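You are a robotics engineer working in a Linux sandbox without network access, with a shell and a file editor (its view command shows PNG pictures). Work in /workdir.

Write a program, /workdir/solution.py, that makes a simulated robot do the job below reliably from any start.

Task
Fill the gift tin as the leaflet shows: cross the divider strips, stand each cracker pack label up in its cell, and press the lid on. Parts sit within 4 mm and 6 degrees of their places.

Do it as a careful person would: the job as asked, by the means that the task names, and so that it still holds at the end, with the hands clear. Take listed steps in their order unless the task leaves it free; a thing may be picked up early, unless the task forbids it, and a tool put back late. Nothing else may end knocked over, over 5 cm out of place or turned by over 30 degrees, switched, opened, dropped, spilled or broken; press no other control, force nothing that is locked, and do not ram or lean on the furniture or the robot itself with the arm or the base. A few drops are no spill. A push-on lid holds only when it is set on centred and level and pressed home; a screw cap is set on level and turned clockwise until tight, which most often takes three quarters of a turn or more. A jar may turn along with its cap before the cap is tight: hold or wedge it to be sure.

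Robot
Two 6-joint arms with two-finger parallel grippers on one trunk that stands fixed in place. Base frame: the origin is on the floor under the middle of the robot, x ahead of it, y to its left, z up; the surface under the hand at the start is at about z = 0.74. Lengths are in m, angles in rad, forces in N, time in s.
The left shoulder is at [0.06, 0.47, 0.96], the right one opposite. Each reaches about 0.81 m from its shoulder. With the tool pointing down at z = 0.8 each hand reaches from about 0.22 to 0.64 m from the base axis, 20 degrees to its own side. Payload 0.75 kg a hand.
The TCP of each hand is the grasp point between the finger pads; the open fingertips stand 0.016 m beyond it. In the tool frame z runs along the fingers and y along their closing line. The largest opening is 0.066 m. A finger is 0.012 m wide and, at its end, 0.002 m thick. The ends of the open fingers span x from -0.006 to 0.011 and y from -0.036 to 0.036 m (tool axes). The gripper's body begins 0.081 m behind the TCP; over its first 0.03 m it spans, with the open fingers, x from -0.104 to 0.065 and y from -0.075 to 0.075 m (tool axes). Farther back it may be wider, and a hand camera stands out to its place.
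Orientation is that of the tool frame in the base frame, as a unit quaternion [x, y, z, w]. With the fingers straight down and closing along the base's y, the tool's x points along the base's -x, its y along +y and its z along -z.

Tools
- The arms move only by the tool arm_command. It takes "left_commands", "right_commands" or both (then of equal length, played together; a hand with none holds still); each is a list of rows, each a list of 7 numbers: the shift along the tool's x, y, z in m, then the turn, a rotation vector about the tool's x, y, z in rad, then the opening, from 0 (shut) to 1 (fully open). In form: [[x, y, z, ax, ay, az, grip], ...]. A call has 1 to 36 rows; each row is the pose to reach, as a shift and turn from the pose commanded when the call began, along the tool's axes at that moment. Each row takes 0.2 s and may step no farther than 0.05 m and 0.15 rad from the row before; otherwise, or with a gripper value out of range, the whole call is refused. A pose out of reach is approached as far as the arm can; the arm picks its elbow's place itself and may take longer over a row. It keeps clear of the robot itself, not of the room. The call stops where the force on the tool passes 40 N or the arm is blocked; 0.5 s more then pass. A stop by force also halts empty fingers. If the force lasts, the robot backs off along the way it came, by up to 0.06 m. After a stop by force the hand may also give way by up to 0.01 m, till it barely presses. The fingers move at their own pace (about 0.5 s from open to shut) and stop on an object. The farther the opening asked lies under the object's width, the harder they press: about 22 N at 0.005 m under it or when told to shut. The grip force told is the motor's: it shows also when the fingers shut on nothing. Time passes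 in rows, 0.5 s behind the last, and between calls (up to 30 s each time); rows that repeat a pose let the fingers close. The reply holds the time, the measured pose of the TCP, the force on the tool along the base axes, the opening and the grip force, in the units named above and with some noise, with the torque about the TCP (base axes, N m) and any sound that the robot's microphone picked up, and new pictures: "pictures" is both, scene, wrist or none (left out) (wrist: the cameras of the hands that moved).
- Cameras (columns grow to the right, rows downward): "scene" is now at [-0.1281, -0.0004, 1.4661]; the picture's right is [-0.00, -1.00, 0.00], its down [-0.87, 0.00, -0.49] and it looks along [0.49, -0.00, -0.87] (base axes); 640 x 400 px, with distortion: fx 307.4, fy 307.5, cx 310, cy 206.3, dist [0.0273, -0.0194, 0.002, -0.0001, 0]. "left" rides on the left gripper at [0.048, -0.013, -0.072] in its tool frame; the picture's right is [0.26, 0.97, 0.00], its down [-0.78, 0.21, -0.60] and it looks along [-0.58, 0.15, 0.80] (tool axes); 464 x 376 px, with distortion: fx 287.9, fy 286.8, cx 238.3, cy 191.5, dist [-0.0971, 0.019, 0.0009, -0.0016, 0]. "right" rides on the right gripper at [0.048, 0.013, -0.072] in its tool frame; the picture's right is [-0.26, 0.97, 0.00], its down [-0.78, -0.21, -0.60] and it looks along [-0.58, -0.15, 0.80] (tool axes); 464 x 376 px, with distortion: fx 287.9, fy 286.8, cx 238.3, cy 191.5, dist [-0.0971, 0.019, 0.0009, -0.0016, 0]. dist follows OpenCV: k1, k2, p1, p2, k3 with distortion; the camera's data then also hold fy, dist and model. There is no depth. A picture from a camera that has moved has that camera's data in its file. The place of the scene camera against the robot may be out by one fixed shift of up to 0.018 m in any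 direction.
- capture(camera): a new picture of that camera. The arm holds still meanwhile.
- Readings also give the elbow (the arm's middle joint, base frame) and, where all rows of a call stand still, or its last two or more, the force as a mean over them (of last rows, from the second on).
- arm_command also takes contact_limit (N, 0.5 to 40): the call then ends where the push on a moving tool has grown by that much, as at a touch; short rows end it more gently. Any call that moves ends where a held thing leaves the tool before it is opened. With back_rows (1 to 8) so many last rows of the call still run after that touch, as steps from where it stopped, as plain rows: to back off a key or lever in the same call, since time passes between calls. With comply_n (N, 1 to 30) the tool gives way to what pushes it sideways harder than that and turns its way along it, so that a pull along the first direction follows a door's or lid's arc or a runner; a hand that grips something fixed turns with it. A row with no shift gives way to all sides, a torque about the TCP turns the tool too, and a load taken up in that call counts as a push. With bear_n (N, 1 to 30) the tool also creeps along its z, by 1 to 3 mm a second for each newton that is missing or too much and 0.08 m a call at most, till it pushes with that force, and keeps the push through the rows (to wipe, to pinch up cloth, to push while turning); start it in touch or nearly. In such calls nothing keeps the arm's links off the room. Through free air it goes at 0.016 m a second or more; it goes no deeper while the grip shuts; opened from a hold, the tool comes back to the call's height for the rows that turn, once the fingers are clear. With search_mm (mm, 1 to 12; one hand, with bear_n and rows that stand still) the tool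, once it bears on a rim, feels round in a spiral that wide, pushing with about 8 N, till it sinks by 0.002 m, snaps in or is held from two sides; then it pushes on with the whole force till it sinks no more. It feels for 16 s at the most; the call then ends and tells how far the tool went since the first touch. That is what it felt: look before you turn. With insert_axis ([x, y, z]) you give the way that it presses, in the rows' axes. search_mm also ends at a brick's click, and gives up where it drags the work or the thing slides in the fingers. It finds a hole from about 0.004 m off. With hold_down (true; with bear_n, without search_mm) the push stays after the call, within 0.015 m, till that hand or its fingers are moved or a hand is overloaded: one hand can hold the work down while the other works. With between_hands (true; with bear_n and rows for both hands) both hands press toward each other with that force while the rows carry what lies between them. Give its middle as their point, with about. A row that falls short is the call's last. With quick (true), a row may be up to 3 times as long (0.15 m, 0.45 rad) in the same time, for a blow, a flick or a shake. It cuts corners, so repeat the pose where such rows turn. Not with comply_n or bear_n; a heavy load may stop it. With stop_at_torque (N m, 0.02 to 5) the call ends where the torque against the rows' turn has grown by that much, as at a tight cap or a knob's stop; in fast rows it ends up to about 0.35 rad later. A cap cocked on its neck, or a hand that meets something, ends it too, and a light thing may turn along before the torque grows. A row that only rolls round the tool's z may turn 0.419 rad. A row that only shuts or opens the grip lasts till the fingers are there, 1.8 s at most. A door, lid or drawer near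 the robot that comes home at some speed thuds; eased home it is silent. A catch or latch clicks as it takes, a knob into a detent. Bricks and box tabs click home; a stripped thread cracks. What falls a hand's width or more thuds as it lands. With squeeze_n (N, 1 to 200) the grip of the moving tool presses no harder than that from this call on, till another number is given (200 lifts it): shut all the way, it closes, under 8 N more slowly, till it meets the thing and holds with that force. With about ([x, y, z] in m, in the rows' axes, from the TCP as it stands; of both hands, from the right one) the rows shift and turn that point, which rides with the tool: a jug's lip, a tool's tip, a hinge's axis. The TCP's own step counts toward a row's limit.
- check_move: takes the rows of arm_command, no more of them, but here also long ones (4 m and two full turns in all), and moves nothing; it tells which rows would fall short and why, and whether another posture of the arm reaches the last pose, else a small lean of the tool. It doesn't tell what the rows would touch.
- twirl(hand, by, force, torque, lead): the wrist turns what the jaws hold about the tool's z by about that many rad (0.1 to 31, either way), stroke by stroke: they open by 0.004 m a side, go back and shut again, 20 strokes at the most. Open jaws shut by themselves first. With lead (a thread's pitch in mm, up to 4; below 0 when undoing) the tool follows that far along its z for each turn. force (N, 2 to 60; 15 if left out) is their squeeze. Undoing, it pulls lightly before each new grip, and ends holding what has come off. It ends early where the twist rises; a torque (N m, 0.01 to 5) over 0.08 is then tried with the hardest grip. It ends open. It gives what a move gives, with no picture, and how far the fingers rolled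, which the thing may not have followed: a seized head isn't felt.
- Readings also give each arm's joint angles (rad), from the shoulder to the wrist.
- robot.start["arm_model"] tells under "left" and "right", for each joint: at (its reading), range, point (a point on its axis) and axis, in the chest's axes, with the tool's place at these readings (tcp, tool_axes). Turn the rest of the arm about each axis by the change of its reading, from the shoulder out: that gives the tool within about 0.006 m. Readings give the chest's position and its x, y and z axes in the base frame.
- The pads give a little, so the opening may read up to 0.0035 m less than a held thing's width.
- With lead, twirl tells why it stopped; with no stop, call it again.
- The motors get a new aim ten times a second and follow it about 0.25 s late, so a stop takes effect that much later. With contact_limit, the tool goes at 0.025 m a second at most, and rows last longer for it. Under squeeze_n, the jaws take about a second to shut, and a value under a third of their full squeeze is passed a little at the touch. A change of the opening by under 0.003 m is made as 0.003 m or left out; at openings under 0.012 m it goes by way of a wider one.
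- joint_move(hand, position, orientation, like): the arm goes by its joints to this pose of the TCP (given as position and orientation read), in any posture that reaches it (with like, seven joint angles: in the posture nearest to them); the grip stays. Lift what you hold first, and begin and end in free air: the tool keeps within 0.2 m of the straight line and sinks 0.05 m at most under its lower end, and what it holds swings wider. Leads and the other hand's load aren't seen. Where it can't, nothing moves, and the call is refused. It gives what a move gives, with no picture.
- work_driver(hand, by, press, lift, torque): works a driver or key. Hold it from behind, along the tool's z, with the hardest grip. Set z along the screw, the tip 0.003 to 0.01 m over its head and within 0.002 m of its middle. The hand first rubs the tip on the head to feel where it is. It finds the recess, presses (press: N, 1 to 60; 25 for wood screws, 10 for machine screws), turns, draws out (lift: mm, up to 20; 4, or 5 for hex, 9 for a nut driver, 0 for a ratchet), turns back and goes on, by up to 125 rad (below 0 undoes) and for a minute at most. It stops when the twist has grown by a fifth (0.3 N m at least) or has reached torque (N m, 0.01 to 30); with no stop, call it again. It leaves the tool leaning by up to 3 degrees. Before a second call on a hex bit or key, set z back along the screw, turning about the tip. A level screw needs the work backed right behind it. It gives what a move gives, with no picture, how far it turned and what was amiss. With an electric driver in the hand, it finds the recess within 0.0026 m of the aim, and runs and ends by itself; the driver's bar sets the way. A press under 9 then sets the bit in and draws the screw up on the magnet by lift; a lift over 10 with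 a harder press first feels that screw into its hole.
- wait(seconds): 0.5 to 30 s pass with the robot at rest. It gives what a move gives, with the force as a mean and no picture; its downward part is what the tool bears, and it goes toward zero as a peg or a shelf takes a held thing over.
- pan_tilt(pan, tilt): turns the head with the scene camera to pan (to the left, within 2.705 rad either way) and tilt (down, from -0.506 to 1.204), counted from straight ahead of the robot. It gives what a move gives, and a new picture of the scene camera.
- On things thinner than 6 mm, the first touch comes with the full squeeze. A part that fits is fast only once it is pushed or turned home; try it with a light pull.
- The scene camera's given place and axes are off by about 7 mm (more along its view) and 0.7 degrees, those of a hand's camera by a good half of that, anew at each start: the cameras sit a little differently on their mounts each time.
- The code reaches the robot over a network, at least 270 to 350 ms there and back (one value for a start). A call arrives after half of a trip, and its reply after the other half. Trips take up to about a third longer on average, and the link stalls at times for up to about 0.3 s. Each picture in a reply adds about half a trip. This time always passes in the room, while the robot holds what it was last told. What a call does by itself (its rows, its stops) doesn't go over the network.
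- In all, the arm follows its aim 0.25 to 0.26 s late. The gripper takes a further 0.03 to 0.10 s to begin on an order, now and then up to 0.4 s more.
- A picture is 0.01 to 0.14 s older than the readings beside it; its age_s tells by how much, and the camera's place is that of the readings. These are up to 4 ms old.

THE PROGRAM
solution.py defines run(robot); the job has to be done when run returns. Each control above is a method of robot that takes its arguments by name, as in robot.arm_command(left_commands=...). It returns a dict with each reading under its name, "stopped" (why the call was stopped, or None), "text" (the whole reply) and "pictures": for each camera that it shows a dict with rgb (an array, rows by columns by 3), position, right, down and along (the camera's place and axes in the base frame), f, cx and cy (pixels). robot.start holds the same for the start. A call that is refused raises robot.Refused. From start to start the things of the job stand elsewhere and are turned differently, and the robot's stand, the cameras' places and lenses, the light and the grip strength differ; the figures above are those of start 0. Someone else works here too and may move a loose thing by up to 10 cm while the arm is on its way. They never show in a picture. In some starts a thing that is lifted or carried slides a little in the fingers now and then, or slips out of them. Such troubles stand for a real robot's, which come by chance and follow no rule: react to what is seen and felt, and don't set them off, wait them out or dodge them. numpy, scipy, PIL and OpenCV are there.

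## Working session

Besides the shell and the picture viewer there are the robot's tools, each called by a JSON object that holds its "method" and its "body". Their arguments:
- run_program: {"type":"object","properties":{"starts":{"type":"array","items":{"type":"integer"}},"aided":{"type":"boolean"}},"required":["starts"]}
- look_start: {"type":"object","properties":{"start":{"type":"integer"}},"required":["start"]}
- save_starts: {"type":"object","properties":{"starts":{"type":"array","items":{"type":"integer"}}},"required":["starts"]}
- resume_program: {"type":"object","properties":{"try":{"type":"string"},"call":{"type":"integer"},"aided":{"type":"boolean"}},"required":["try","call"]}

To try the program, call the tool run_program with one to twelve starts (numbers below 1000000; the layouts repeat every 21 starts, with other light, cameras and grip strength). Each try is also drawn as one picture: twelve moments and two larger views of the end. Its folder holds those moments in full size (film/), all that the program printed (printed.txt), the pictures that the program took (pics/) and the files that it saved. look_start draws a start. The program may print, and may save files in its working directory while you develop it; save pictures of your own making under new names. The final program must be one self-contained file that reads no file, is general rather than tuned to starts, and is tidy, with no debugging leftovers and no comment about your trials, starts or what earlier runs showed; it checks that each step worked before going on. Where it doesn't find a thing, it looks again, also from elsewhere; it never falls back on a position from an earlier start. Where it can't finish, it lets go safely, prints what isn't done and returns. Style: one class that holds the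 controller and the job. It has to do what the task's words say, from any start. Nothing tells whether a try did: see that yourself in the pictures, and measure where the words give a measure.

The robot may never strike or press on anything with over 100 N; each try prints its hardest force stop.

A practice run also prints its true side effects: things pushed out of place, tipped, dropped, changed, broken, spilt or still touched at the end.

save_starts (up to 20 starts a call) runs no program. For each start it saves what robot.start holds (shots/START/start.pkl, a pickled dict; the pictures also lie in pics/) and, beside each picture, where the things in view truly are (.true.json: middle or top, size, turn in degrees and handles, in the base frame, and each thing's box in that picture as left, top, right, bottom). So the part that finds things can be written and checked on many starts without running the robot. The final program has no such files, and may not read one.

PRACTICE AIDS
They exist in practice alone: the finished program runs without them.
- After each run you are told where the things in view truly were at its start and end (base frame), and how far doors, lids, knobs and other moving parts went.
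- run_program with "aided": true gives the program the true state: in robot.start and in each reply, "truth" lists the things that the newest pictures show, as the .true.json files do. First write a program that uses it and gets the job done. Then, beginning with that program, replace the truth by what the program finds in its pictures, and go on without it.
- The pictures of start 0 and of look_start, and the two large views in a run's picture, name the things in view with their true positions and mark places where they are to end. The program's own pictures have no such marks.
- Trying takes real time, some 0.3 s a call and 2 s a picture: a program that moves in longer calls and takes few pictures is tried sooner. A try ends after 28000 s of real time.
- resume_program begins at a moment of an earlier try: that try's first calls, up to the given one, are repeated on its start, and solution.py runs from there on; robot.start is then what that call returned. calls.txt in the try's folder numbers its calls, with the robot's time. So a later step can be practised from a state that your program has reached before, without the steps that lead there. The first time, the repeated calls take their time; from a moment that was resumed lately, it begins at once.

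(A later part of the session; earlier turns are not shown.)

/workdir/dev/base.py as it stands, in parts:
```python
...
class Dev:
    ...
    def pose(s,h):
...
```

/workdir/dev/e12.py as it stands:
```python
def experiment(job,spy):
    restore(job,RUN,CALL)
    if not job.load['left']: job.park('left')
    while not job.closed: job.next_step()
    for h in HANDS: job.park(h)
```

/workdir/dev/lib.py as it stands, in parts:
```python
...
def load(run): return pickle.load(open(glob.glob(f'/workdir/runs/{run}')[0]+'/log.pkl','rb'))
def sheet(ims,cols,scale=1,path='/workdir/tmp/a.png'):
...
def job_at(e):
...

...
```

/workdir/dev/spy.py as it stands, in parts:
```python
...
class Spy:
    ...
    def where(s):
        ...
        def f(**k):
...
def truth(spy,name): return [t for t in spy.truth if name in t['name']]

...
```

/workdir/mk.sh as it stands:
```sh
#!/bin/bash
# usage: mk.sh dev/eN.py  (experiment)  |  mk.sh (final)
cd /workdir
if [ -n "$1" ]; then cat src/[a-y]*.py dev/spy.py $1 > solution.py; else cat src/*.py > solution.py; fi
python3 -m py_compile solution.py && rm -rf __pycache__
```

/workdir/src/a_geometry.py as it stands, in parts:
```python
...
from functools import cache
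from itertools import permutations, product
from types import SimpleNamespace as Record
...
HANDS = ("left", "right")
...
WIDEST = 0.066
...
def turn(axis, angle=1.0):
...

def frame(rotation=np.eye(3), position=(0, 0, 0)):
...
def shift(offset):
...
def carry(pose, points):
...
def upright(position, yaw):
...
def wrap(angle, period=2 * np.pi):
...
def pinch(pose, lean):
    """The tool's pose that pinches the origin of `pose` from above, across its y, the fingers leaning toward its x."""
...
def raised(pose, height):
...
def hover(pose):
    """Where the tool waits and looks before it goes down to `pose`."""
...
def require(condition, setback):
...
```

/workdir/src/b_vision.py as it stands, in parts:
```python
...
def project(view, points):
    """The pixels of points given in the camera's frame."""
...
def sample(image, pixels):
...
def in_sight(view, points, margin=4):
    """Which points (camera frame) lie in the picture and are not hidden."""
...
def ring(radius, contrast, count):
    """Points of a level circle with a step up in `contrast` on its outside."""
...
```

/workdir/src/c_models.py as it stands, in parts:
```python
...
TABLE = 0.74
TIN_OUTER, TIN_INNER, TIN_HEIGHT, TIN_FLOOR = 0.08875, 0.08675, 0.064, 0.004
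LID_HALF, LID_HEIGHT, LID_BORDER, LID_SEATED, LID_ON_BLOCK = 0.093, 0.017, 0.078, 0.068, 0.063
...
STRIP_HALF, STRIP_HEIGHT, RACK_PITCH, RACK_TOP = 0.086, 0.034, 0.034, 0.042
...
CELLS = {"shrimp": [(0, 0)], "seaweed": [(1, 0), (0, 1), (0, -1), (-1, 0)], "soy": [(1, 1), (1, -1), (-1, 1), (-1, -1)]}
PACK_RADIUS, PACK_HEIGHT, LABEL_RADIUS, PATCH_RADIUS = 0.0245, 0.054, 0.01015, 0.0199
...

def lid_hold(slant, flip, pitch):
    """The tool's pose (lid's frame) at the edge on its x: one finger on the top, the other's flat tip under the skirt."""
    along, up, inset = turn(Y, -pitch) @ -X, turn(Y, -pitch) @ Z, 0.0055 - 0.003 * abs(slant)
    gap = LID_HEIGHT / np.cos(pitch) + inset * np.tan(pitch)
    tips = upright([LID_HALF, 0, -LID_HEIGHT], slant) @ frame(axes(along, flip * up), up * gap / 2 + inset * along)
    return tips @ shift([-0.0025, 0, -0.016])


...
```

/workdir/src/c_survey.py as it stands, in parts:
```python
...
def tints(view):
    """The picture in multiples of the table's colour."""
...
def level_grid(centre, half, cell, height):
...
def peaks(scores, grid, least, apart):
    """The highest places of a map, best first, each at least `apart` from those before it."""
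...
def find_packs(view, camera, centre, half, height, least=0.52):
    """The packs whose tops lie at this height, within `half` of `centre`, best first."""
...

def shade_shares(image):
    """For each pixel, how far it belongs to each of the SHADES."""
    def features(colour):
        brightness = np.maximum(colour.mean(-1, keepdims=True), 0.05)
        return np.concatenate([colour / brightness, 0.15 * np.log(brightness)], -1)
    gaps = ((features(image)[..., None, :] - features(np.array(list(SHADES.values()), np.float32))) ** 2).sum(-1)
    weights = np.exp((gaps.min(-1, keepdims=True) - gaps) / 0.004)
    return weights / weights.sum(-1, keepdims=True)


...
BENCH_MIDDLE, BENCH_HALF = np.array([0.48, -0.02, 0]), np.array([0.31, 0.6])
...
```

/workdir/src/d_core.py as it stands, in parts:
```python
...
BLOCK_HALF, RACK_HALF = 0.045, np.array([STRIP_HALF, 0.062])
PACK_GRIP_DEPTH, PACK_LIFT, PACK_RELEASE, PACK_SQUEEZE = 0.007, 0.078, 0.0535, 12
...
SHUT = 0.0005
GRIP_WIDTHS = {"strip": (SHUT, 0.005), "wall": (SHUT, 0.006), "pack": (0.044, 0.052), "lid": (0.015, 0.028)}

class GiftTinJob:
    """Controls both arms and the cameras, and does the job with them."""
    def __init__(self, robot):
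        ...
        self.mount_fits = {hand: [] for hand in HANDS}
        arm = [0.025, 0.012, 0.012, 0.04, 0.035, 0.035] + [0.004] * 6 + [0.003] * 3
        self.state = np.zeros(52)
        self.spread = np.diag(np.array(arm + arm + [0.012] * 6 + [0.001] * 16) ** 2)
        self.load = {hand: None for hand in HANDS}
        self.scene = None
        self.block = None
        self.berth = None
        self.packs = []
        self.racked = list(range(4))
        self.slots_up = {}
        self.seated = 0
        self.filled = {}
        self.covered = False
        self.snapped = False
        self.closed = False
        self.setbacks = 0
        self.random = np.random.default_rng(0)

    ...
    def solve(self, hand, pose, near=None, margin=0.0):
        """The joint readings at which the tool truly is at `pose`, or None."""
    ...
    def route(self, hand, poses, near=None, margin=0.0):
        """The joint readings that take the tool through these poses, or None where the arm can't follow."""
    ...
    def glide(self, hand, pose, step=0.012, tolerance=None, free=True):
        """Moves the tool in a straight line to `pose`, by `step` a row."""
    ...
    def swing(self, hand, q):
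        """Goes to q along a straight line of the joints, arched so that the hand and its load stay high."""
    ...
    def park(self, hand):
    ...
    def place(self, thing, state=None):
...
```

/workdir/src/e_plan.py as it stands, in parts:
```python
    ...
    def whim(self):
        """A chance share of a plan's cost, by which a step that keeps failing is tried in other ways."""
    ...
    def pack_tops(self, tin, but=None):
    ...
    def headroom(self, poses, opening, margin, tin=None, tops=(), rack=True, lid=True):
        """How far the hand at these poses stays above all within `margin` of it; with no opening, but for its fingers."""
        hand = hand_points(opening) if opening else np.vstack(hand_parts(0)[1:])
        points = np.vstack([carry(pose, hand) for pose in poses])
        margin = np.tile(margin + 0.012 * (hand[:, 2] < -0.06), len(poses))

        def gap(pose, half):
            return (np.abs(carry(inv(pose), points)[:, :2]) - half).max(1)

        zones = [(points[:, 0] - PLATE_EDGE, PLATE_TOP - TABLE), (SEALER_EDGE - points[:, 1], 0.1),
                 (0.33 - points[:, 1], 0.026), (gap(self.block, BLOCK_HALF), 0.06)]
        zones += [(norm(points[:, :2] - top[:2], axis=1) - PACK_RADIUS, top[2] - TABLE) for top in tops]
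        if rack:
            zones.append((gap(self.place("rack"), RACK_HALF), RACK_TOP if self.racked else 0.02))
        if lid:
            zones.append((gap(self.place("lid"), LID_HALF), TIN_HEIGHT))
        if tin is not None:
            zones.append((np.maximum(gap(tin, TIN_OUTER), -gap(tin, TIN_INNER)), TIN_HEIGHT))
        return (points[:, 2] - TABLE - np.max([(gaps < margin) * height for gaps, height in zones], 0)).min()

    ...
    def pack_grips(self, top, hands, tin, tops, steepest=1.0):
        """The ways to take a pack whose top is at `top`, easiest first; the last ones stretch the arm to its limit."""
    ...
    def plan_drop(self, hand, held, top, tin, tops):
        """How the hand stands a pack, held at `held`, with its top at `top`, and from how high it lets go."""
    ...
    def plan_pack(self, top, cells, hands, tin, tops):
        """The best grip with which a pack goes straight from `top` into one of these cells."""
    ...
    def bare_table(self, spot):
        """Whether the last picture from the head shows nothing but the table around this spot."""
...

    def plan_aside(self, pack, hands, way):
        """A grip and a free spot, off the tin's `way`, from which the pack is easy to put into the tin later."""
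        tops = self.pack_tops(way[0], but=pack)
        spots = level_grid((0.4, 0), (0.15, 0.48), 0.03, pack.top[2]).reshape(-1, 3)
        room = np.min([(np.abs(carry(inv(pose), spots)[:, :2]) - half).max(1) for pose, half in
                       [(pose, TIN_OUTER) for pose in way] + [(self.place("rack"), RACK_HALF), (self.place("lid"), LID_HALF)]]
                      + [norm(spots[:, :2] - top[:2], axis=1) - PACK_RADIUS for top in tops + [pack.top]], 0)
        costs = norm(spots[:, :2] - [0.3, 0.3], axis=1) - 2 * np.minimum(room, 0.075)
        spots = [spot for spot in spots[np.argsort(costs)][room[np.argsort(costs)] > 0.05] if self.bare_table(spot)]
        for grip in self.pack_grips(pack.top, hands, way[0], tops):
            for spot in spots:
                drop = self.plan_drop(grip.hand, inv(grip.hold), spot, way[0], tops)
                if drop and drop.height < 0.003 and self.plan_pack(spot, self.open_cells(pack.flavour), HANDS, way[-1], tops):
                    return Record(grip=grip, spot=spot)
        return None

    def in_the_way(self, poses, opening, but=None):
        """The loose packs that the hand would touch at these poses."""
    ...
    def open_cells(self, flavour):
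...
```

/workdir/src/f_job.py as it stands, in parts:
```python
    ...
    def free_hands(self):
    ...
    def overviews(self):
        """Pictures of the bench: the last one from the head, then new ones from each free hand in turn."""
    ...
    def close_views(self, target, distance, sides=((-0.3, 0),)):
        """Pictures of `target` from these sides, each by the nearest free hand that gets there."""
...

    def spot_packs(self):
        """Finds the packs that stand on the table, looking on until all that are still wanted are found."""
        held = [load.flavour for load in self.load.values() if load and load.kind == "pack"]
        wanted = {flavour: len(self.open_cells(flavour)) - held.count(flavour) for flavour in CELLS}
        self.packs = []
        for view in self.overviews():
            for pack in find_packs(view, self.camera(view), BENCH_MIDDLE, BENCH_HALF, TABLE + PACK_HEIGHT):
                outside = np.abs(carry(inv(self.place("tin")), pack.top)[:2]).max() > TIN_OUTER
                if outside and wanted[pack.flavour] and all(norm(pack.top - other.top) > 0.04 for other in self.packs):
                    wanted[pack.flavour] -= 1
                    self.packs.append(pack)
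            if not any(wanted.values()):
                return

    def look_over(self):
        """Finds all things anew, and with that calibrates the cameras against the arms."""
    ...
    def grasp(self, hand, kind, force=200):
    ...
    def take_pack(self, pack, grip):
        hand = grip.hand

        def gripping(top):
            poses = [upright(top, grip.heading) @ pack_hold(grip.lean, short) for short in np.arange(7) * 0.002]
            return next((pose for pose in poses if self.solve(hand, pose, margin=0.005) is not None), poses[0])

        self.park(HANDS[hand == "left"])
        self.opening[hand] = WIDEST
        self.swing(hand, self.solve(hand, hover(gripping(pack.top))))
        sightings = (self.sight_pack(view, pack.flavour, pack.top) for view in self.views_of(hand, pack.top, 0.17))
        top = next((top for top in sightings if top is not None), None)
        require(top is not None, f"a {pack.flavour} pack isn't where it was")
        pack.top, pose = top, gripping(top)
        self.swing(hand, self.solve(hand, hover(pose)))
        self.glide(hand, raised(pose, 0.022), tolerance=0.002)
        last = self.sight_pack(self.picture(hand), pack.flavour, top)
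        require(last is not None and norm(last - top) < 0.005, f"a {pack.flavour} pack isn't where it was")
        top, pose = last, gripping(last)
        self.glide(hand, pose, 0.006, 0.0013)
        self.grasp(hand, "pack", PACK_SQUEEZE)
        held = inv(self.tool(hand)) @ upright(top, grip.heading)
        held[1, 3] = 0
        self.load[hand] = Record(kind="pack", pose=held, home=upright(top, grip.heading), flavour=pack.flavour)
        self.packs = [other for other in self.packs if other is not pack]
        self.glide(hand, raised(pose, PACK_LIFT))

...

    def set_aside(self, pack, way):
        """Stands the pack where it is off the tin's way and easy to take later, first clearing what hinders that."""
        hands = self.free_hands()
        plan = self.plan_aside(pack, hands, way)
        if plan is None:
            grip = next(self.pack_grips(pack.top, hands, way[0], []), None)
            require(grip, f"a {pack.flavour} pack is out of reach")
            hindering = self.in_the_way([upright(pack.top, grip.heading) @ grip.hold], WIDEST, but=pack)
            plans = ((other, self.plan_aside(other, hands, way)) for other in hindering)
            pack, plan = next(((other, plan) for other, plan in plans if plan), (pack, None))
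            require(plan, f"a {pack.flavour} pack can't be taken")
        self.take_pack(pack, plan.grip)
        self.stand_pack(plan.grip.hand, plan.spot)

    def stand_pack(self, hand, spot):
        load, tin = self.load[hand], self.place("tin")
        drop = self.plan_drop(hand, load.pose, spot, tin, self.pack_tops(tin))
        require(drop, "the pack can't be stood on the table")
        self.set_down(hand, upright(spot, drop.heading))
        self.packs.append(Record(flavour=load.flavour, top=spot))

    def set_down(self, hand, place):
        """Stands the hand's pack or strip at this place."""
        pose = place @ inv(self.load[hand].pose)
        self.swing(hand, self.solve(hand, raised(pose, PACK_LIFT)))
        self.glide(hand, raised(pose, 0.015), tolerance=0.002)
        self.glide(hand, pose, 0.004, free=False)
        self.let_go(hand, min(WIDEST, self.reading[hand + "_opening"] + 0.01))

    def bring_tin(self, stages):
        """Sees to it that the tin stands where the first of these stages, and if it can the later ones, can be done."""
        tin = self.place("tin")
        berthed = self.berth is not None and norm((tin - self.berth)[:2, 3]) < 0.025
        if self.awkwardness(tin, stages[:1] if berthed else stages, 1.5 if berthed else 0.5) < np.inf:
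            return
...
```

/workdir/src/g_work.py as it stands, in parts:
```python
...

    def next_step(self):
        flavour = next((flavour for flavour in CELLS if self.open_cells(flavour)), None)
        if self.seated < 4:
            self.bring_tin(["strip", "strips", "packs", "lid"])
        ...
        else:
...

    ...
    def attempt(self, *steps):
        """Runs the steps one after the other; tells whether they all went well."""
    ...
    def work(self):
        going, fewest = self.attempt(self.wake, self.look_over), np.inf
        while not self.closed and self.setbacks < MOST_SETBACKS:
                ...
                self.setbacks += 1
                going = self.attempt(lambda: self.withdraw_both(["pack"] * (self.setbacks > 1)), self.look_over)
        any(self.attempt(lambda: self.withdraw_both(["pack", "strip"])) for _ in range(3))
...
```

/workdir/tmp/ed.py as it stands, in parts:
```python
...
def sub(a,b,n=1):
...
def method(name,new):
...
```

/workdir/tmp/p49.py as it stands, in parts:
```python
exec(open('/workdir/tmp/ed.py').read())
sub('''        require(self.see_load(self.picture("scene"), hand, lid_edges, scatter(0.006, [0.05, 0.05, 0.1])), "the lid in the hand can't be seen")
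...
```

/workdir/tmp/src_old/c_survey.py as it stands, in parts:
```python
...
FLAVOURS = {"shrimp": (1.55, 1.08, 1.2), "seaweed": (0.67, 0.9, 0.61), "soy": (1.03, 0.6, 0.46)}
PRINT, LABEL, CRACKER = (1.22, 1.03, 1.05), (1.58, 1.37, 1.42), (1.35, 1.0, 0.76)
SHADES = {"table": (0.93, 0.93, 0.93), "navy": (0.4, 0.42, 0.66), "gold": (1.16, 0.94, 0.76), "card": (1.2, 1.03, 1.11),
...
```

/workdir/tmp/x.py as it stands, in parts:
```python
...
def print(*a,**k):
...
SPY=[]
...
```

```bash
cd /workdir && cat > tmp/p50.py <<'EOF'
s=open('/workdir/src/c_survey.py').read()
a=s.index('def shade_shares(image):')
s=s[:a]+'''def pack_skin():
    """Points on a pack (frame of its top), their normals, and what shows there: 0 the flavour, 1 cracker, 2 the label."""
    found = []
    for depth, kind in ((0.005, 1), (0.015, 0), (0.026, 0), (0.039, 0), (0.049, 1)):
        found += [[*(PACK_RADIUS * out - depth * Z), *out, kind] for out in ring(1, Z, 20)[:, :3]]
    for radius, end, kind in ((0.0075, 1, 2), (0.0135, 1, 0), (0.0175, 1, 0), (0.008, -1, 1), (0.018, -1, 1)):
        found += [[*(radius * out - (end < 0) * PACK_HEIGHT * Z), *(end * Z), kind] for out in ring(1, Z, 10)[:, :3]]
    return np.array(found)


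def skin_map(view, flavour):
    """How much each pixel looks like the flavour's wrapper, like cracker, and like the white label."""
    hue, saturation, value = np.moveaxis(cv2.cvtColor((tints(view) / LABEL).astype(np.float32), cv2.COLOR_RGB2HSV), 2, 0)
    coloured = np.clip((saturation - 0.08) / 0.1, 0, 1)
    layers = [coloured * np.exp(-(wrap(hue - middle, 360) / width) ** 2) for middle, width in (HUES[flavour], HUES["cracker"])]
    return cv2.GaussianBlur(np.dstack(layers + [(1 - coloured) * (value > 0.6)]).astype(np.float32), (0, 0), 1)


def lying_axes(upward):
    """Rotations that point a pack's label along these directions and keep its y level."""
    z = upward / norm(upward, axis=-1, keepdims=True)
    y = np.cross(Z + 1e-6 * X, z)
    y /= norm(y, axis=-1, keepdims=True)
    return np.stack([np.cross(y, z), y, z], -1)


def fit_pack(sights, flavour, near):
    """How well a pack that lies anyhow about `near` explains the (view, camera) pairs in `sights`, and its pose."""
    random, skin = np.random.default_rng(0), pack_skin()
    maps = [skin_map(view, flavour) for view, _ in sights]

    def scores(draws):
        turned, total = lying_axes(draws[:, 3:]).swapaxes(1, 2), 0
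        points, normals = draws[:, None, :3] + (skin[:, :3] + PACK_HEIGHT / 2 * Z) @ turned, skin[:, 3:6] @ turned
        for (view, camera), shades in zip(sights, maps):
            toward = camera[:3, 3] - points
            facing = np.clip(3 * (normals * toward).sum(2) / norm(toward, axis=2) - 0.3, 0, 1)
            local = carry(inv(camera), points)
            answer = sample(shades, project(view, local))[:, np.arange(len(skin)), skin[:, 6].astype(int)]
            total += (np.where(in_sight(view, local), answer, 0.3) * facing).sum(1) / facing.sum(1)
        return total / len(sights)

    draws = np.r_[near, 0, 0, 0] + random.normal(size=(3000, 6)) * [0.014, 0.014, 0.02, 1, 1, 1]
    for size in np.geomspace(1, 0.08, 9):
        draws[:, 2] = np.maximum(draws[:, 2], TABLE + PACK_RADIUS)
        marks = scores(draws)
        seeds = draws[np.argsort(-marks)[:20]]
        seeds[:, 3:] /= norm(seeds[:, 3:], axis=1, keepdims=True)
        seeds = np.vstack([seeds, seeds[:5] * [1, 1, 1, -1, -1, -1]])
        draws = np.vstack([seeds, seeds.repeat(20, 0) + size * random.normal(size=(500, 6)) * np.repeat([0.006, 0.25], 3)])
    best = seeds[:20].mean(0) if np.ptp(seeds[:20, 3:], axis=0).max() < 0.5 else seeds[0]
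    return Record(score=marks.max(), pose=frame(lying_axes(best[3:]), best[:3]) @ shift(PACK_HEIGHT / 2 * Z))


def wrapper_spots(view, camera, flavour):
    """Places a little above the table at which the picture shows a patch of the flavour's wrapper."""
    grid = level_grid(BENCH_MIDDLE, BENCH_HALF, 0.003, TABLE + 0.04)
    points = carry(inv(camera), grid)
    shares = cv2.blur(sample(skin_map(view, flavour)[..., 0], project(view, points)) * in_sight(view, points), (11, 11))
    return [grid[place] for _, place in peaks(shares, grid, 0.15, 0.045)]


'''+s[a:]
open('/workdir/src/c_survey.py','w').write(s)
exec(open('/workdir/tmp/ed.py').read())
sub('PRINT, LABEL, CRACKER = ','HUES = {"shrimp": (340, 20), "seaweed": (120, 25), "soy": (20, 9), "cracker": (37, 9)}\nPRINT, LABEL, CRACKER = ')
EOF
python3 tmp/p50.py; cat > tmp/sk.py <<'EOF'
exec(open('/workdir/dev/lib.py').read())
import time
L=load('041_start104'); ims=[]; S={}
for c in (274,276,279,282,288,294):
    cam=list(L[c]['o']['pictures'])[0]; j=job_at(L[296]); j.reading=L[c]['o']; v=j.view(cam,L[c]['o']); S[c]=(v,j.camera(v))
for c,fl in ((274,'shrimp'),(274,'soy'),(274,'seaweed'),(288,'shrimp'),(288,'soy'),(288,'seaweed')):
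    ims.append((skin_map(S[c][0],fl)*255).astype(np.uint8)); print(c,fl,np.round(wrapper_spots(*S[c],fl),3)[:,:2].tolist() if wrapper_spots(*S[c],fl) else [])
sheet(ims,3)
for cs,fl,near in (((276,279,288,294),'shrimp',[.39,.14,.78]),((288,),'shrimp',[.39,.14,.78]),((274,),'shrimp',[.39,.14,.78]),((288,294),'soy',[.475,.32,.78]),((288,294),'seaweed',[.55,.23,.78])):
    t=time.time(); f=fit_pack([S[c] for c in cs],fl,near); print(cs,fl,'%.2f'%f.score,carry(f.pose,-.027*Z)*1000,f.pose[:3,2],'%.1fs'%(time.time()-t))
EOF
python3 tmp/sk.py
```

```text
274 shrimp [[0.372, 0.136]]
274 soy [[0.321, 0.304], [0.291, 0.394], [0.342, -0.215], [0.486, 0.334], [0.447, 0.394], [0.522, 0.394], [0.57, 0.394], [0.444, 0.316], [0.303, -0.191], [0.366, 0.112]]
274 seaweed [[0.696, 0.241], [0.615, 0.019], [0.519, 0.229], [0.525, 0.085], [0.231, -0.62], [0.333, -0.62], [0.279, -0.62], [0.585, 0.088], [0.573, 0.247], [0.762, 0.259], [0.672, 0.016], [0.378, -0.62]]
288 shrimp [[0.369, 0.133]]
288 soy [[0.312, 0.304], [0.456, 0.397], [0.501, 0.397], [0.372, 0.112], [0.375, 0.157]]
288 seaweed [[0.693, 0.247], [0.615, 0.034], [0.531, 0.1], [0.573, 0.082], [0.561, 0.241], [0.516, 0.235], [0.753, 0.256], [0.171, 0.073], [0.66, 0.01]]
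(276, 279, 288, 294) shrimp 0.65 [379.99 134.   764.54] [ 0.01  1.   -0.03] 1.0s
(288,) shrimp 0.83 [378.37 134.39 764.64] [-0.03 -1.    0.03] 0.2s
(274,) shrimp 0.54 [380.71 134.58 764.6 ] [ 0.01 -1.   -0.02] 0.5s
(288, 294) soy 0.60 [478.52 342.33 764.92] [-0.23 -0.38  0.89] 0.4s
(288, 294) seaweed 0.74 [551.86 241.04 764.96] [-0.03  0.    1.  ] 0.4s
```

View /workdir/tmp/a.png

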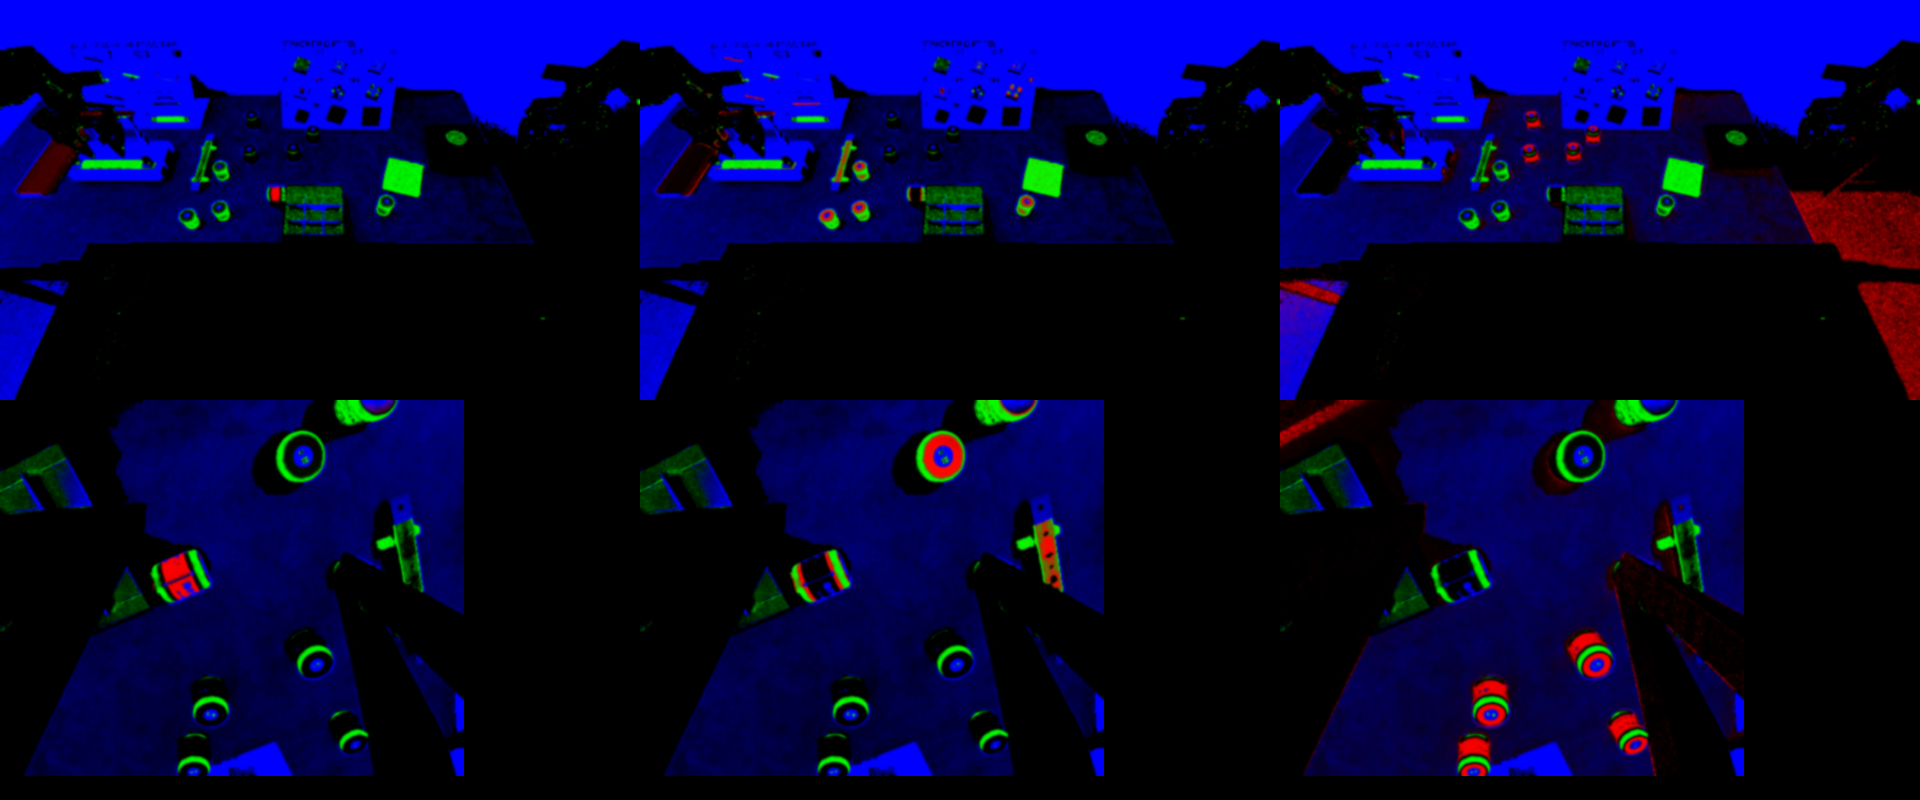

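```bash
cd /workdir && cat > tmp/p51.py <<'EOF'
exec(open('/workdir/tmp/ed.py').read())
sub('''def fit_pack(sights, flavour, near):
    """How well a pack that lies anyhow about `near` explains the (view, camera) pairs in `sights`, and its pose."""
''','''def fit_pack(sights, flavour, near, tops):
    """How a pack lies about `near`, clear of those at `tops`, and how well that suits the (view, camera) pairs."""
''')
sub('''        return total / len(sights)
''','''        apart = norm(draws[:, None, :3] + PACK_HEIGHT / 2 * Z - np.reshape(tops, (-1, 3)), axis=2) > 0.042
        return total / len(sights) * apart.all(1)
''')
sub('''    return Record(score=marks.max(), pose=frame(lying_axes(best[3:]), best[:3]) @ shift(PACK_HEIGHT / 2 * Z))''',
'''    pose = frame(lying_axes(best[3:]), best[:3]) @ shift(PACK_HEIGHT / 2 * Z)
    return Record(flavour=flavour, score=marks.max(), middle=best[:3], pose=pose)''')
sub('''def lid_hold(''','''# A pack on its side, in the frame of the top of a pack that would stand in its place.
LYING = frame(turn(Y, np.pi / 2), (PACK_RADIUS - PACK_HEIGHT) * Z) @ shift(PACK_HEIGHT / 2 * Z)


def stray_holds():
    """Costs, tool poses (frame of a pack's top) and resting poses for taking a pack by its ends or its sides."""
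    for side in (1, -1):
        yield 2.5, pinch(frame(turn(X, side * np.pi / 2), -PACK_HEIGHT / 2 * Z), np.pi / 2), LYING
    for lean, depth, aside, side in product(np.arange(14) * 0.19, (0.02, 0.008, 0.003), (0, 0.005, -0.005), (1, -1)):
        point = [aside, 0, -depth if lean < np.pi / 2 else depth - PACK_HEIGHT]
        hold, cost = pinch(upright(point, np.arccos(side)), side * lean), 40 * (0.02 - depth) + 80 * abs(aside)
        yield (cost + lean ** 2, hold, np.eye(4)) if lean < 1 else (cost + 2 + (lean - np.pi / 2) ** 2, hold, LYING)


def lid_hold(''')
sub('''            zones.append((np.maximum(gap(tin, TIN_OUTER), -gap(tin, TIN_INNER)), TIN_HEIGHT))
''','''            zones += [(np.maximum(gap(tin, TIN_OUTER), -gap(tin, TIN_INNER)), TIN_HEIGHT),
                      (gap(tin, TIN_OUTER), TIN_FLOOR + STRIP_HEIGHT * (self.seated > 1))]
''')
method('plan_aside','''
    def stray_grips(self, stray, tin, tops):
        """The ways to take a pack that lies anyhow; first come those with which it can be stood up in one go."""
        choices = []
        for (cost, hold, rest), spin in product(stray_holds(), np.arange(24) * np.pi / 12):
            pose = stray.pose @ upright((0, 0, 0), spin) @ hold
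            if pose[2, 2] < -0.5:
                choices.append((cost + 2 * (1 + pose[2, 2]) + 2 * abs(pose[2, 1]) + self.whim(), pose, rest @ hold))
        for _, pose, hold in sorted(choices, key=lambda choice: choice[0]):
            poses = [hover(pose), pose @ shift(-0.04 * Z), pose]
            opening = next((opening for opening, margin in ((WIDEST, 0.004), (0.06, 0.002), (0.055, 0.001))
                            if self.headroom(poses[1:], opening, margin, tin, tops) > 0.002), None)
            for hand in self.free_hands() if opening else ():
                path = self.route(hand, poses + [raised(pose, PACK_LIFT)], margin=0.03)
                if path is not None and path[:, 4].min() > 0.15:
                    yield Record(hand=hand, pose=pose, hold=hold, opening=opening)

    def plan_aside(self, grips, flavour, way, tops):
        """One of the grips and a free spot, off the tin's `way`, from which the pack is easy to put in later."""
        spots = level_grid((0.4, 0), (0.15, 0.48), 0.03, TABLE + PACK_HEIGHT).reshape(-1, 3)
        boxes = [(pose, TIN_OUTER) for pose in way] + [(self.place("rack"), RACK_HALF), (self.place("lid"), LID_HALF)]
        room = np.min([(np.abs(carry(inv(pose), spots)[:, :2]) - half).max(1) for pose, half in boxes]
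                      + [norm(spots[:, :2] - top[:2], axis=1) - PACK_RADIUS for top in self.pack_tops(way[0])], 0)
        order = np.argsort(norm(spots[:, :2] - [0.3, 0.3], axis=1) - 2 * np.minimum(room, 0.075))
        spots = [spot for spot in spots[order][room[order] > 0.05] if self.bare_table(spot)]
        for grip in grips:
            for spot in spots:
                drop = self.plan_drop(grip.hand, inv(grip.hold), spot, way[0], tops)
                if drop and drop.height < 0.003 and self.plan_pack(spot, self.open_cells(flavour), HANDS, way[-1], tops):
                    return Record(grip=grip, spot=spot)
        return None
''')
method('set_aside','''
    def set_aside(self, pack, way):
        """Stands the pack where it is off the tin's way and easy to take later, first clearing what hinders that."""
        def plan_for(pack):
            tops = self.pack_tops(way[0], but=pack)
            return self.plan_aside(self.pack_grips(pack.top, self.free_hands(), way[0], tops), pack.flavour, way, tops)

        plan = plan_for(pack)
        if plan is None:
            grip = next(self.pack_grips(pack.top, self.free_hands(), way[0], []), None)
            require(grip, f"a {pack.flavour} pack is out of reach")
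            hindering = self.in_the_way([upright(pack.top, grip.heading) @ grip.hold], WIDEST, but=pack)
            pack, plan = next(((other, plan) for other in hindering if (plan := plan_for(other))), (pack, None))
            require(plan, f"a {pack.flavour} pack can't be taken")
        self.take_pack(pack, plan.grip)
        self.stand_pack(plan.grip.hand, plan.spot)

    def right_stray(self, stray):
        """Stands a fallen pack up on a free spot, or else lays it there so that it can be stood up next."""
        tin = self.place("tin")
        tops = self.pack_tops(tin)
        plan = self.plan_aside(islice(self.stray_grips(stray, tin, tops), 20), stray.flavour, [tin], tops)
        require(plan, f"a fallen {stray.flavour} pack can't be taken")
        hand, pose = plan.grip.hand, plan.grip.pose
        self.opening[hand] = plan.grip.opening
        self.swing(hand, self.solve(hand, hover(pose)))
        self.glide(hand, pose @ shift(-0.04 * Z), tolerance=0.0015)
        self.glide(hand, pose, 0.005, 0.0013, free=False)
        self.grasp(hand, "pack", PACK_SQUEEZE)
        self.load[hand] = Record(kind="pack", pose=inv(plan.grip.hold), home=upright(plan.spot, 0), flavour=stray.flavour)
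        self.glide(hand, raised(pose, PACK_LIFT))
        self.stand_pack(hand, plan.spot)
        self.park(hand)
''')
sub('from itertools import permutations, product','from itertools import islice, permutations, product')
sub('"pack": (0.044, 0.052)','"pack": (0.044, 0.056)')
method('spot_packs','''
    def wanting(self):
        """The flavours of which fewer packs are known than cells are open."""
        held = [load for load in self.load.values() if load and load.kind == "pack"]
        known = [pack.flavour for pack in self.packs + held]
        return [flavour for flavour in CELLS if known.count(flavour) < len(self.open_cells(flavour))]

    def spot_packs(self):
        """Finds the packs that stand on the table, looking on until all that are still wanted are found."""
        self.packs = []
        for view in self.overviews():
            for pack in find_packs(view, self.camera(view), BENCH_MIDDLE, BENCH_HALF, TABLE + PACK_HEIGHT):
                outside = np.abs(carry(inv(self.place("tin")), pack.top)[:2]).max() > TIN_OUTER
                new = all(norm(pack.top - other.top) > 0.04 for other in self.packs)
                refuted = any(norm(pack.top - top) < 0.02 for top in self.refuted)
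                if outside and new and not refuted and pack.flavour in self.wanting():
                    self.packs.append(pack)
            if not self.wanting():
                return

    def find_stray(self, flavour):
        """Looks for a pack of this flavour that has fallen over or into the tin; None if there is none."""
        tops, tried = self.pack_tops(self.place("tin")), []
        for overview in self.overviews():
            sight = (overview, self.camera(overview))
            roughs = [fit_pack([sight], flavour, near, tops) for near in wrapper_spots(*sight, flavour)]
            for rough in sorted(roughs, key=lambda rough: -rough.score)[:2]:
                if rough.score > 0.3 and all(norm(rough.middle - other) > 0.03 for other in tried):
                    tried.append(rough.middle)
                    views = self.close_views(rough.middle, 0.19, ((0.8, 0), (0, 0.8), (-0.8, 0), (0, -0.8)))
                    sights = [(view, self.camera(view)) for view in views]
                    if sights and (stray := fit_pack(sights, flavour, rough.middle, tops)).score > 0.42:
                        return stray
        return None
''')
sub('''        require(top is not None, f"a {pack.flavour} pack isn't where it was")
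''','''        self.refuted = [pack.top] * (top is None)
        require(top is not None, f"a {pack.flavour} pack isn't where it was")
''')
sub('''        self.packs = []
        self.racked''','''        self.packs = []
        self.refuted = []
        self.racked''')
sub('''    def next_step(self):''','''    def take_stock(self):
        """Finds all things anew, and stands up the packs that have fallen."""
        for _ in range(4):
            self.look_over()
            stray = next(filter(None, map(self.find_stray, self.wanting())), None)
            if stray is None:
                return
            self.right_stray(stray)
        raise RuntimeError("a fallen pack won't stand up")

    def next_step(self):''')
sub('self.attempt(self.wake, self.look_over)','self.attempt(self.wake, self.take_stock)')
sub('(self.setbacks > 1)), self.look_over)','(self.setbacks > 1)), self.take_stock)')
EOF
python3 tmp/p51.py; cat rs.sh; cat > dev/e19.py <<'EOF'

_fit=fit_pack
def fit_pack(sights,flavour,near,tops):
    f=_fit(sights,flavour,near,tops)
    if len(sights)>1:
        t=min(truth(SPY[0],flavour),key=lambda t:norm(t['centre']-f.middle),default=None)
        print('fit',len(SPY[0].log)-1+SPY[0].log[0].get('offset',0),flavour,'%.2f'%f.score,(f.middle*1000).round(),'tilt %.0f'%np.degrees(np.arccos(f.pose[2,2])),t and ((t['centre']-f.middle)*1000,t['tilt']))
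    return f
_aside=GiftTinJob.plan_aside
def aside(self,*a):
    p=_aside(self,*a)
    if p and hasattr(p.grip,'opening'): print('grip',p.grip.hand,p.grip.opening,'along',p.grip.pose[:3,2],'ends',p.grip.hold[:3,2],p.grip.hold[:3,3]*1000)
    return p
GiftTinJob.plan_aside=aside
EOF
cat dev/e15.py dev/e19.py > tmp/x.py; cat >> tmp/x.py <<'EOF'
def prepare(job):
    job.refuted=[]
    plain=job.next_step
    def step():
        if len(job.filled)>=1: job.closed=True
        else: plain()
    job.next_step=step
EOF
./rs.sh 041_start104 273 tmp/x.py
```

```text
#!/bin/bash
# rs.sh RUN CALL [experiment]
cd /workdir; (echo "RUN,CALL='$1',$2"; cat ${3:-dev/e12.py}) > tmp/e.py; ./mk.sh tmp/e.py
```

{"method": "resume_program", "body": {"try": "041_start104", "call": 273, "aided": true}}

```text
start 104: the program ran to its end; ended at 874 s after 1 calls; force stops 0; side effects: none; picture: runs/042_start104/film.png
truly, at the start (base frame, m): gift tin middle [0.496, -0.065, 0.772], turned 88.0 degrees; divider strip middle [0.48, -0.249, 0.765], turned -18.0 degrees; divider strip middle [0.469, -0.282, 0.765], turned -18.0 degrees; divider strip middle [0.459, -0.314, 0.765], turned -18.0 degrees; divider strip middle [0.449, -0.347, 0.765], turned -18.0 degrees; seaweed cracker pack middle [0.653, 0.014, 0.767], turned 80.0 degrees; soy cracker pack middle [0.339, -0.023, 0.767], turned -77.0 degrees; soy cracker pack middle [0.299, 0.106, 0.767], turned 37.0 degrees; soy cracker pack middle [0.333, -0.211, 0.767], turned 86.0 degrees; seaweed cracker pack middle [0.47, 0.088, 0.767], turned 158.0 degrees; shrimp cracker pack middle [0.425, 0.194, 0.767], turned 175.0 degrees; seaweed cracker pack middle [0.736, 0.253, 0.767], turned 162.0 degrees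; seaweed cracker pack middle [0.562, 0.085, 0.767], turned -136.0 degrees; soy cracker pack middle [0.475, 0.327, 0.767], turned 105.0 degrees; tin lid middle [0.569, -0.49, 0.794], turned -89.0 degrees; strip rack middle [0.464, -0.298, 0.749], turned -108.0 degrees
truly, at the end (base frame, m): gift tin middle [0.301, 0.01, 0.772], turned 89.0 degrees; divider strip middle [0.272, 0.011, 0.761], turned 89.0 degrees; divider strip middle [0.33, 0.01, 0.761], turned 89.0 degrees; divider strip middle [0.301, -0.018, 0.761], turned -1.0 degrees; divider strip middle [0.302, 0.04, 0.761], turned -1.0 degrees; seaweed cracker pack middle [0.653, 0.014, 0.767], turned 80.0 degrees; soy cracker pack middle [0.284, 0.388, 0.767], turned 77.0 degrees; soy cracker pack middle [0.313, 0.297, 0.767], turned -172.0 degrees; soy cracker pack middle [0.333, -0.211, 0.767], turned 86.0 degrees; seaweed cracker pack middle [0.553, 0.238, 0.767], turned -89.0 degrees; shrimp cracker pack middle [0.382, 0.133, 0.765], turned 179.0 degrees; seaweed cracker pack middle [0.736, 0.253, 0.767], turned 162.0 degrees; seaweed cracker pack middle [0.562, 0.085, 0.767], turned -136.0 degrees; soy cracker pack middle [0.475, 0.327, 0.767], turned 105.0 degrees; tin lid middle [0.569, -0.49, 0.794], turned -89.0 degrees; thumb nut middle [0.48, 0.562, 0.817], turned -90.0 degrees
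ll last):
    try: experiment(job,spy)
    job.work(); report(spy)
    going, fewest = self.attempt(self.wake, self.take_stock), np.inf
    step()
    self.look_over()
    self.scene = self.picture("scene")
    self.call("capture", camera=camera)
    self.reading = {**self.reading, **getattr(self.robot, control)(**arguments)}
    e['job']=pickle.dumps({a:v for a,v in j.__dict__.items() if a not in('robot','reading','scene','wake')})
AttributeError: Can't get local object 'prepare.<locals>.step'

calls 1 pics 1
```

```bash
cd /workdir; ls; ls src tmp | head -120; cat rs.sh mk.sh; cat tmp/x.py
```

```text
bak
dev
mk.sh
pics
rs.sh
runs
shots
solution.py
src
start0
tmp
src:
a_geometry.py
b_vision.py
c_models.py
c_survey.py
d_core.py
e_plan.py
f_job.py
g_work.py
z_run.py

tmp:
a.png
an1.py
an2.py
an3.py
an4.py
b.png
bead.py
bead2.py
col.pkl
col.py
collect.py
d1.txt
d2.txt
e.py
e16.py
ed.py
f2.py
fing.py
fingM.pkl
foot.py
foot2.py
grip1.py
k1.pkl
k1.py
k2.py
k3.py
k4.py
k5.py
k6.py
k7.py
k8.py
k9.py
l1.py
lay.py
m0.png
m1.png
m2.png
mont.py
p1.py
p2.py
p3.py
p4.py
p40.py
p41.py
p42.py
p43.py
p44.py
p45.py
p46.py
p47.py
p48.py
p49.py
p5.py
p50.py
p51.py
p6.py
p7.py
prof.py
q.py
r.py
r1.py
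r2.py
r3.py
r4.py
ra.txt
rows.pkl
rp_040_start21.pkl
rp_040_start22.pkl
rp_040_start23.pkl
rp_040_start31.pkl
rp_040_start39.pkl
rp_040_start40.pkl
rp_040_start41.pkl
rp_040_start55.pkl
rp_040_start57.pkl
rp_040_start68.pkl
s1.py
sk.py
snd.py
spot.py
src_old
t.py
t1.py
t2.py
t3.py
t4.py
t5.py
t6.py
t7.py
t8.py
t9.py
tin1.py
tin2.py
tinV.pkl
tinviews.pkl
unwrap.py
x.py
z.py
#!/bin/bash
# rs.sh RUN CALL [experiment]
cd /workdir; (echo "RUN,CALL='$1',$2"; cat ${3:-dev/e12.py}) > tmp/e.py; ./mk.sh tmp/e.py
#!/bin/bash
# usage: mk.sh dev/eN.py  (experiment)  |  mk.sh (final)
cd /workdir
if [ -n "$1" ]; then cat src/[a-y]*.py dev/spy.py $1 > solution.py; else cat src/*.py > solution.py; fi
python3 -m py_compile solution.py && rm -rf __pycache__
import builtins
def print(*a,**k):
    if a and str(a[0]).startswith('Setback'):
        t=traceback.extract_tb(sys.exc_info()[2]); a=('@',len(SPY[0].log)-1+SPY[0].log[0].get('offset',0),'/'.join(f.name for f in t if f.name not in('attempt','require','next_step','<lambda>'))[-50:],a[0][8:])
    builtins.print(*a,**k)
SPY=[]
def report(spy):
    L=spy.log; k=[i for i,e in enumerate(L) if 'take_lid' in e['tag'] and len(pickle.loads(e['job'])['filled'])==9]
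    seen={}
    for e in L[:k[0] if k else None]:
        tr=(e['o'].get('truth') or []) if e['o'].get('pictures') else []
        T=[t for t in tr if 'gift' in t['name']]
        if not T: continue
        T=upright(T[0]['centre'],wrap(np.radians(T[0]['yaw']),np.pi/2))
        for t in tr:
            p=carry(inv(T),t['centre'])
            if 'pack' in t['name'] and np.abs(p[:2]).max()<.09:
                c=np.rint(p[:2]/CELL); seen[tuple(c)]=(norm(p[:2]-c*CELL)*1000,p[2]*1000,t['tilt'])
    if seen: print('packs',len(seen),'worst',np.max(list(seen.values()),0))
def experiment(job,spy):
    SPY.append(spy)
    if 'RUN' in globals(): restore(job,RUN,CALL); job.wake=job.withdraw_both; globals().get('prepare',lambda j:0)(job)
    job.work(); report(spy)

_fit=fit_pack
def fit_pack(sights,flavour,near,tops):
    f=_fit(sights,flavour,near,tops)
    if len(sights)>1:
        t=min(truth(SPY[0],flavour),key=lambda t:norm(t['centre']-f.middle),default=None)
        print('fit',len(SPY[0].log)-1+SPY[0].log[0].get('offset',0),flavour,'%.2f'%f.score,(f.middle*1000).round(),'tilt %.0f'%np.degrees(np.arccos(f.pose[2,2])),t and ((t['centre']-f.middle)*1000,t['tilt']))
    return f
_aside=GiftTinJob.plan_aside
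def aside(self,*a):
    p=_aside(self,*a)
    if p and hasattr(p.grip,'opening'): print('grip',p.grip.hand,p.grip.opening,'along',p.grip.pose[:3,2],'ends',p.grip.hold[:3,2],p.grip.hold[:3,3]*1000)
    return p
GiftTinJob.plan_aside=aside
def prepare(job):
    job.refuted=[]
    plain=job.next_step
    def step():
        if len(job.filled)>=1: job.closed=True
        else: plain()
    job.next_step=step
```

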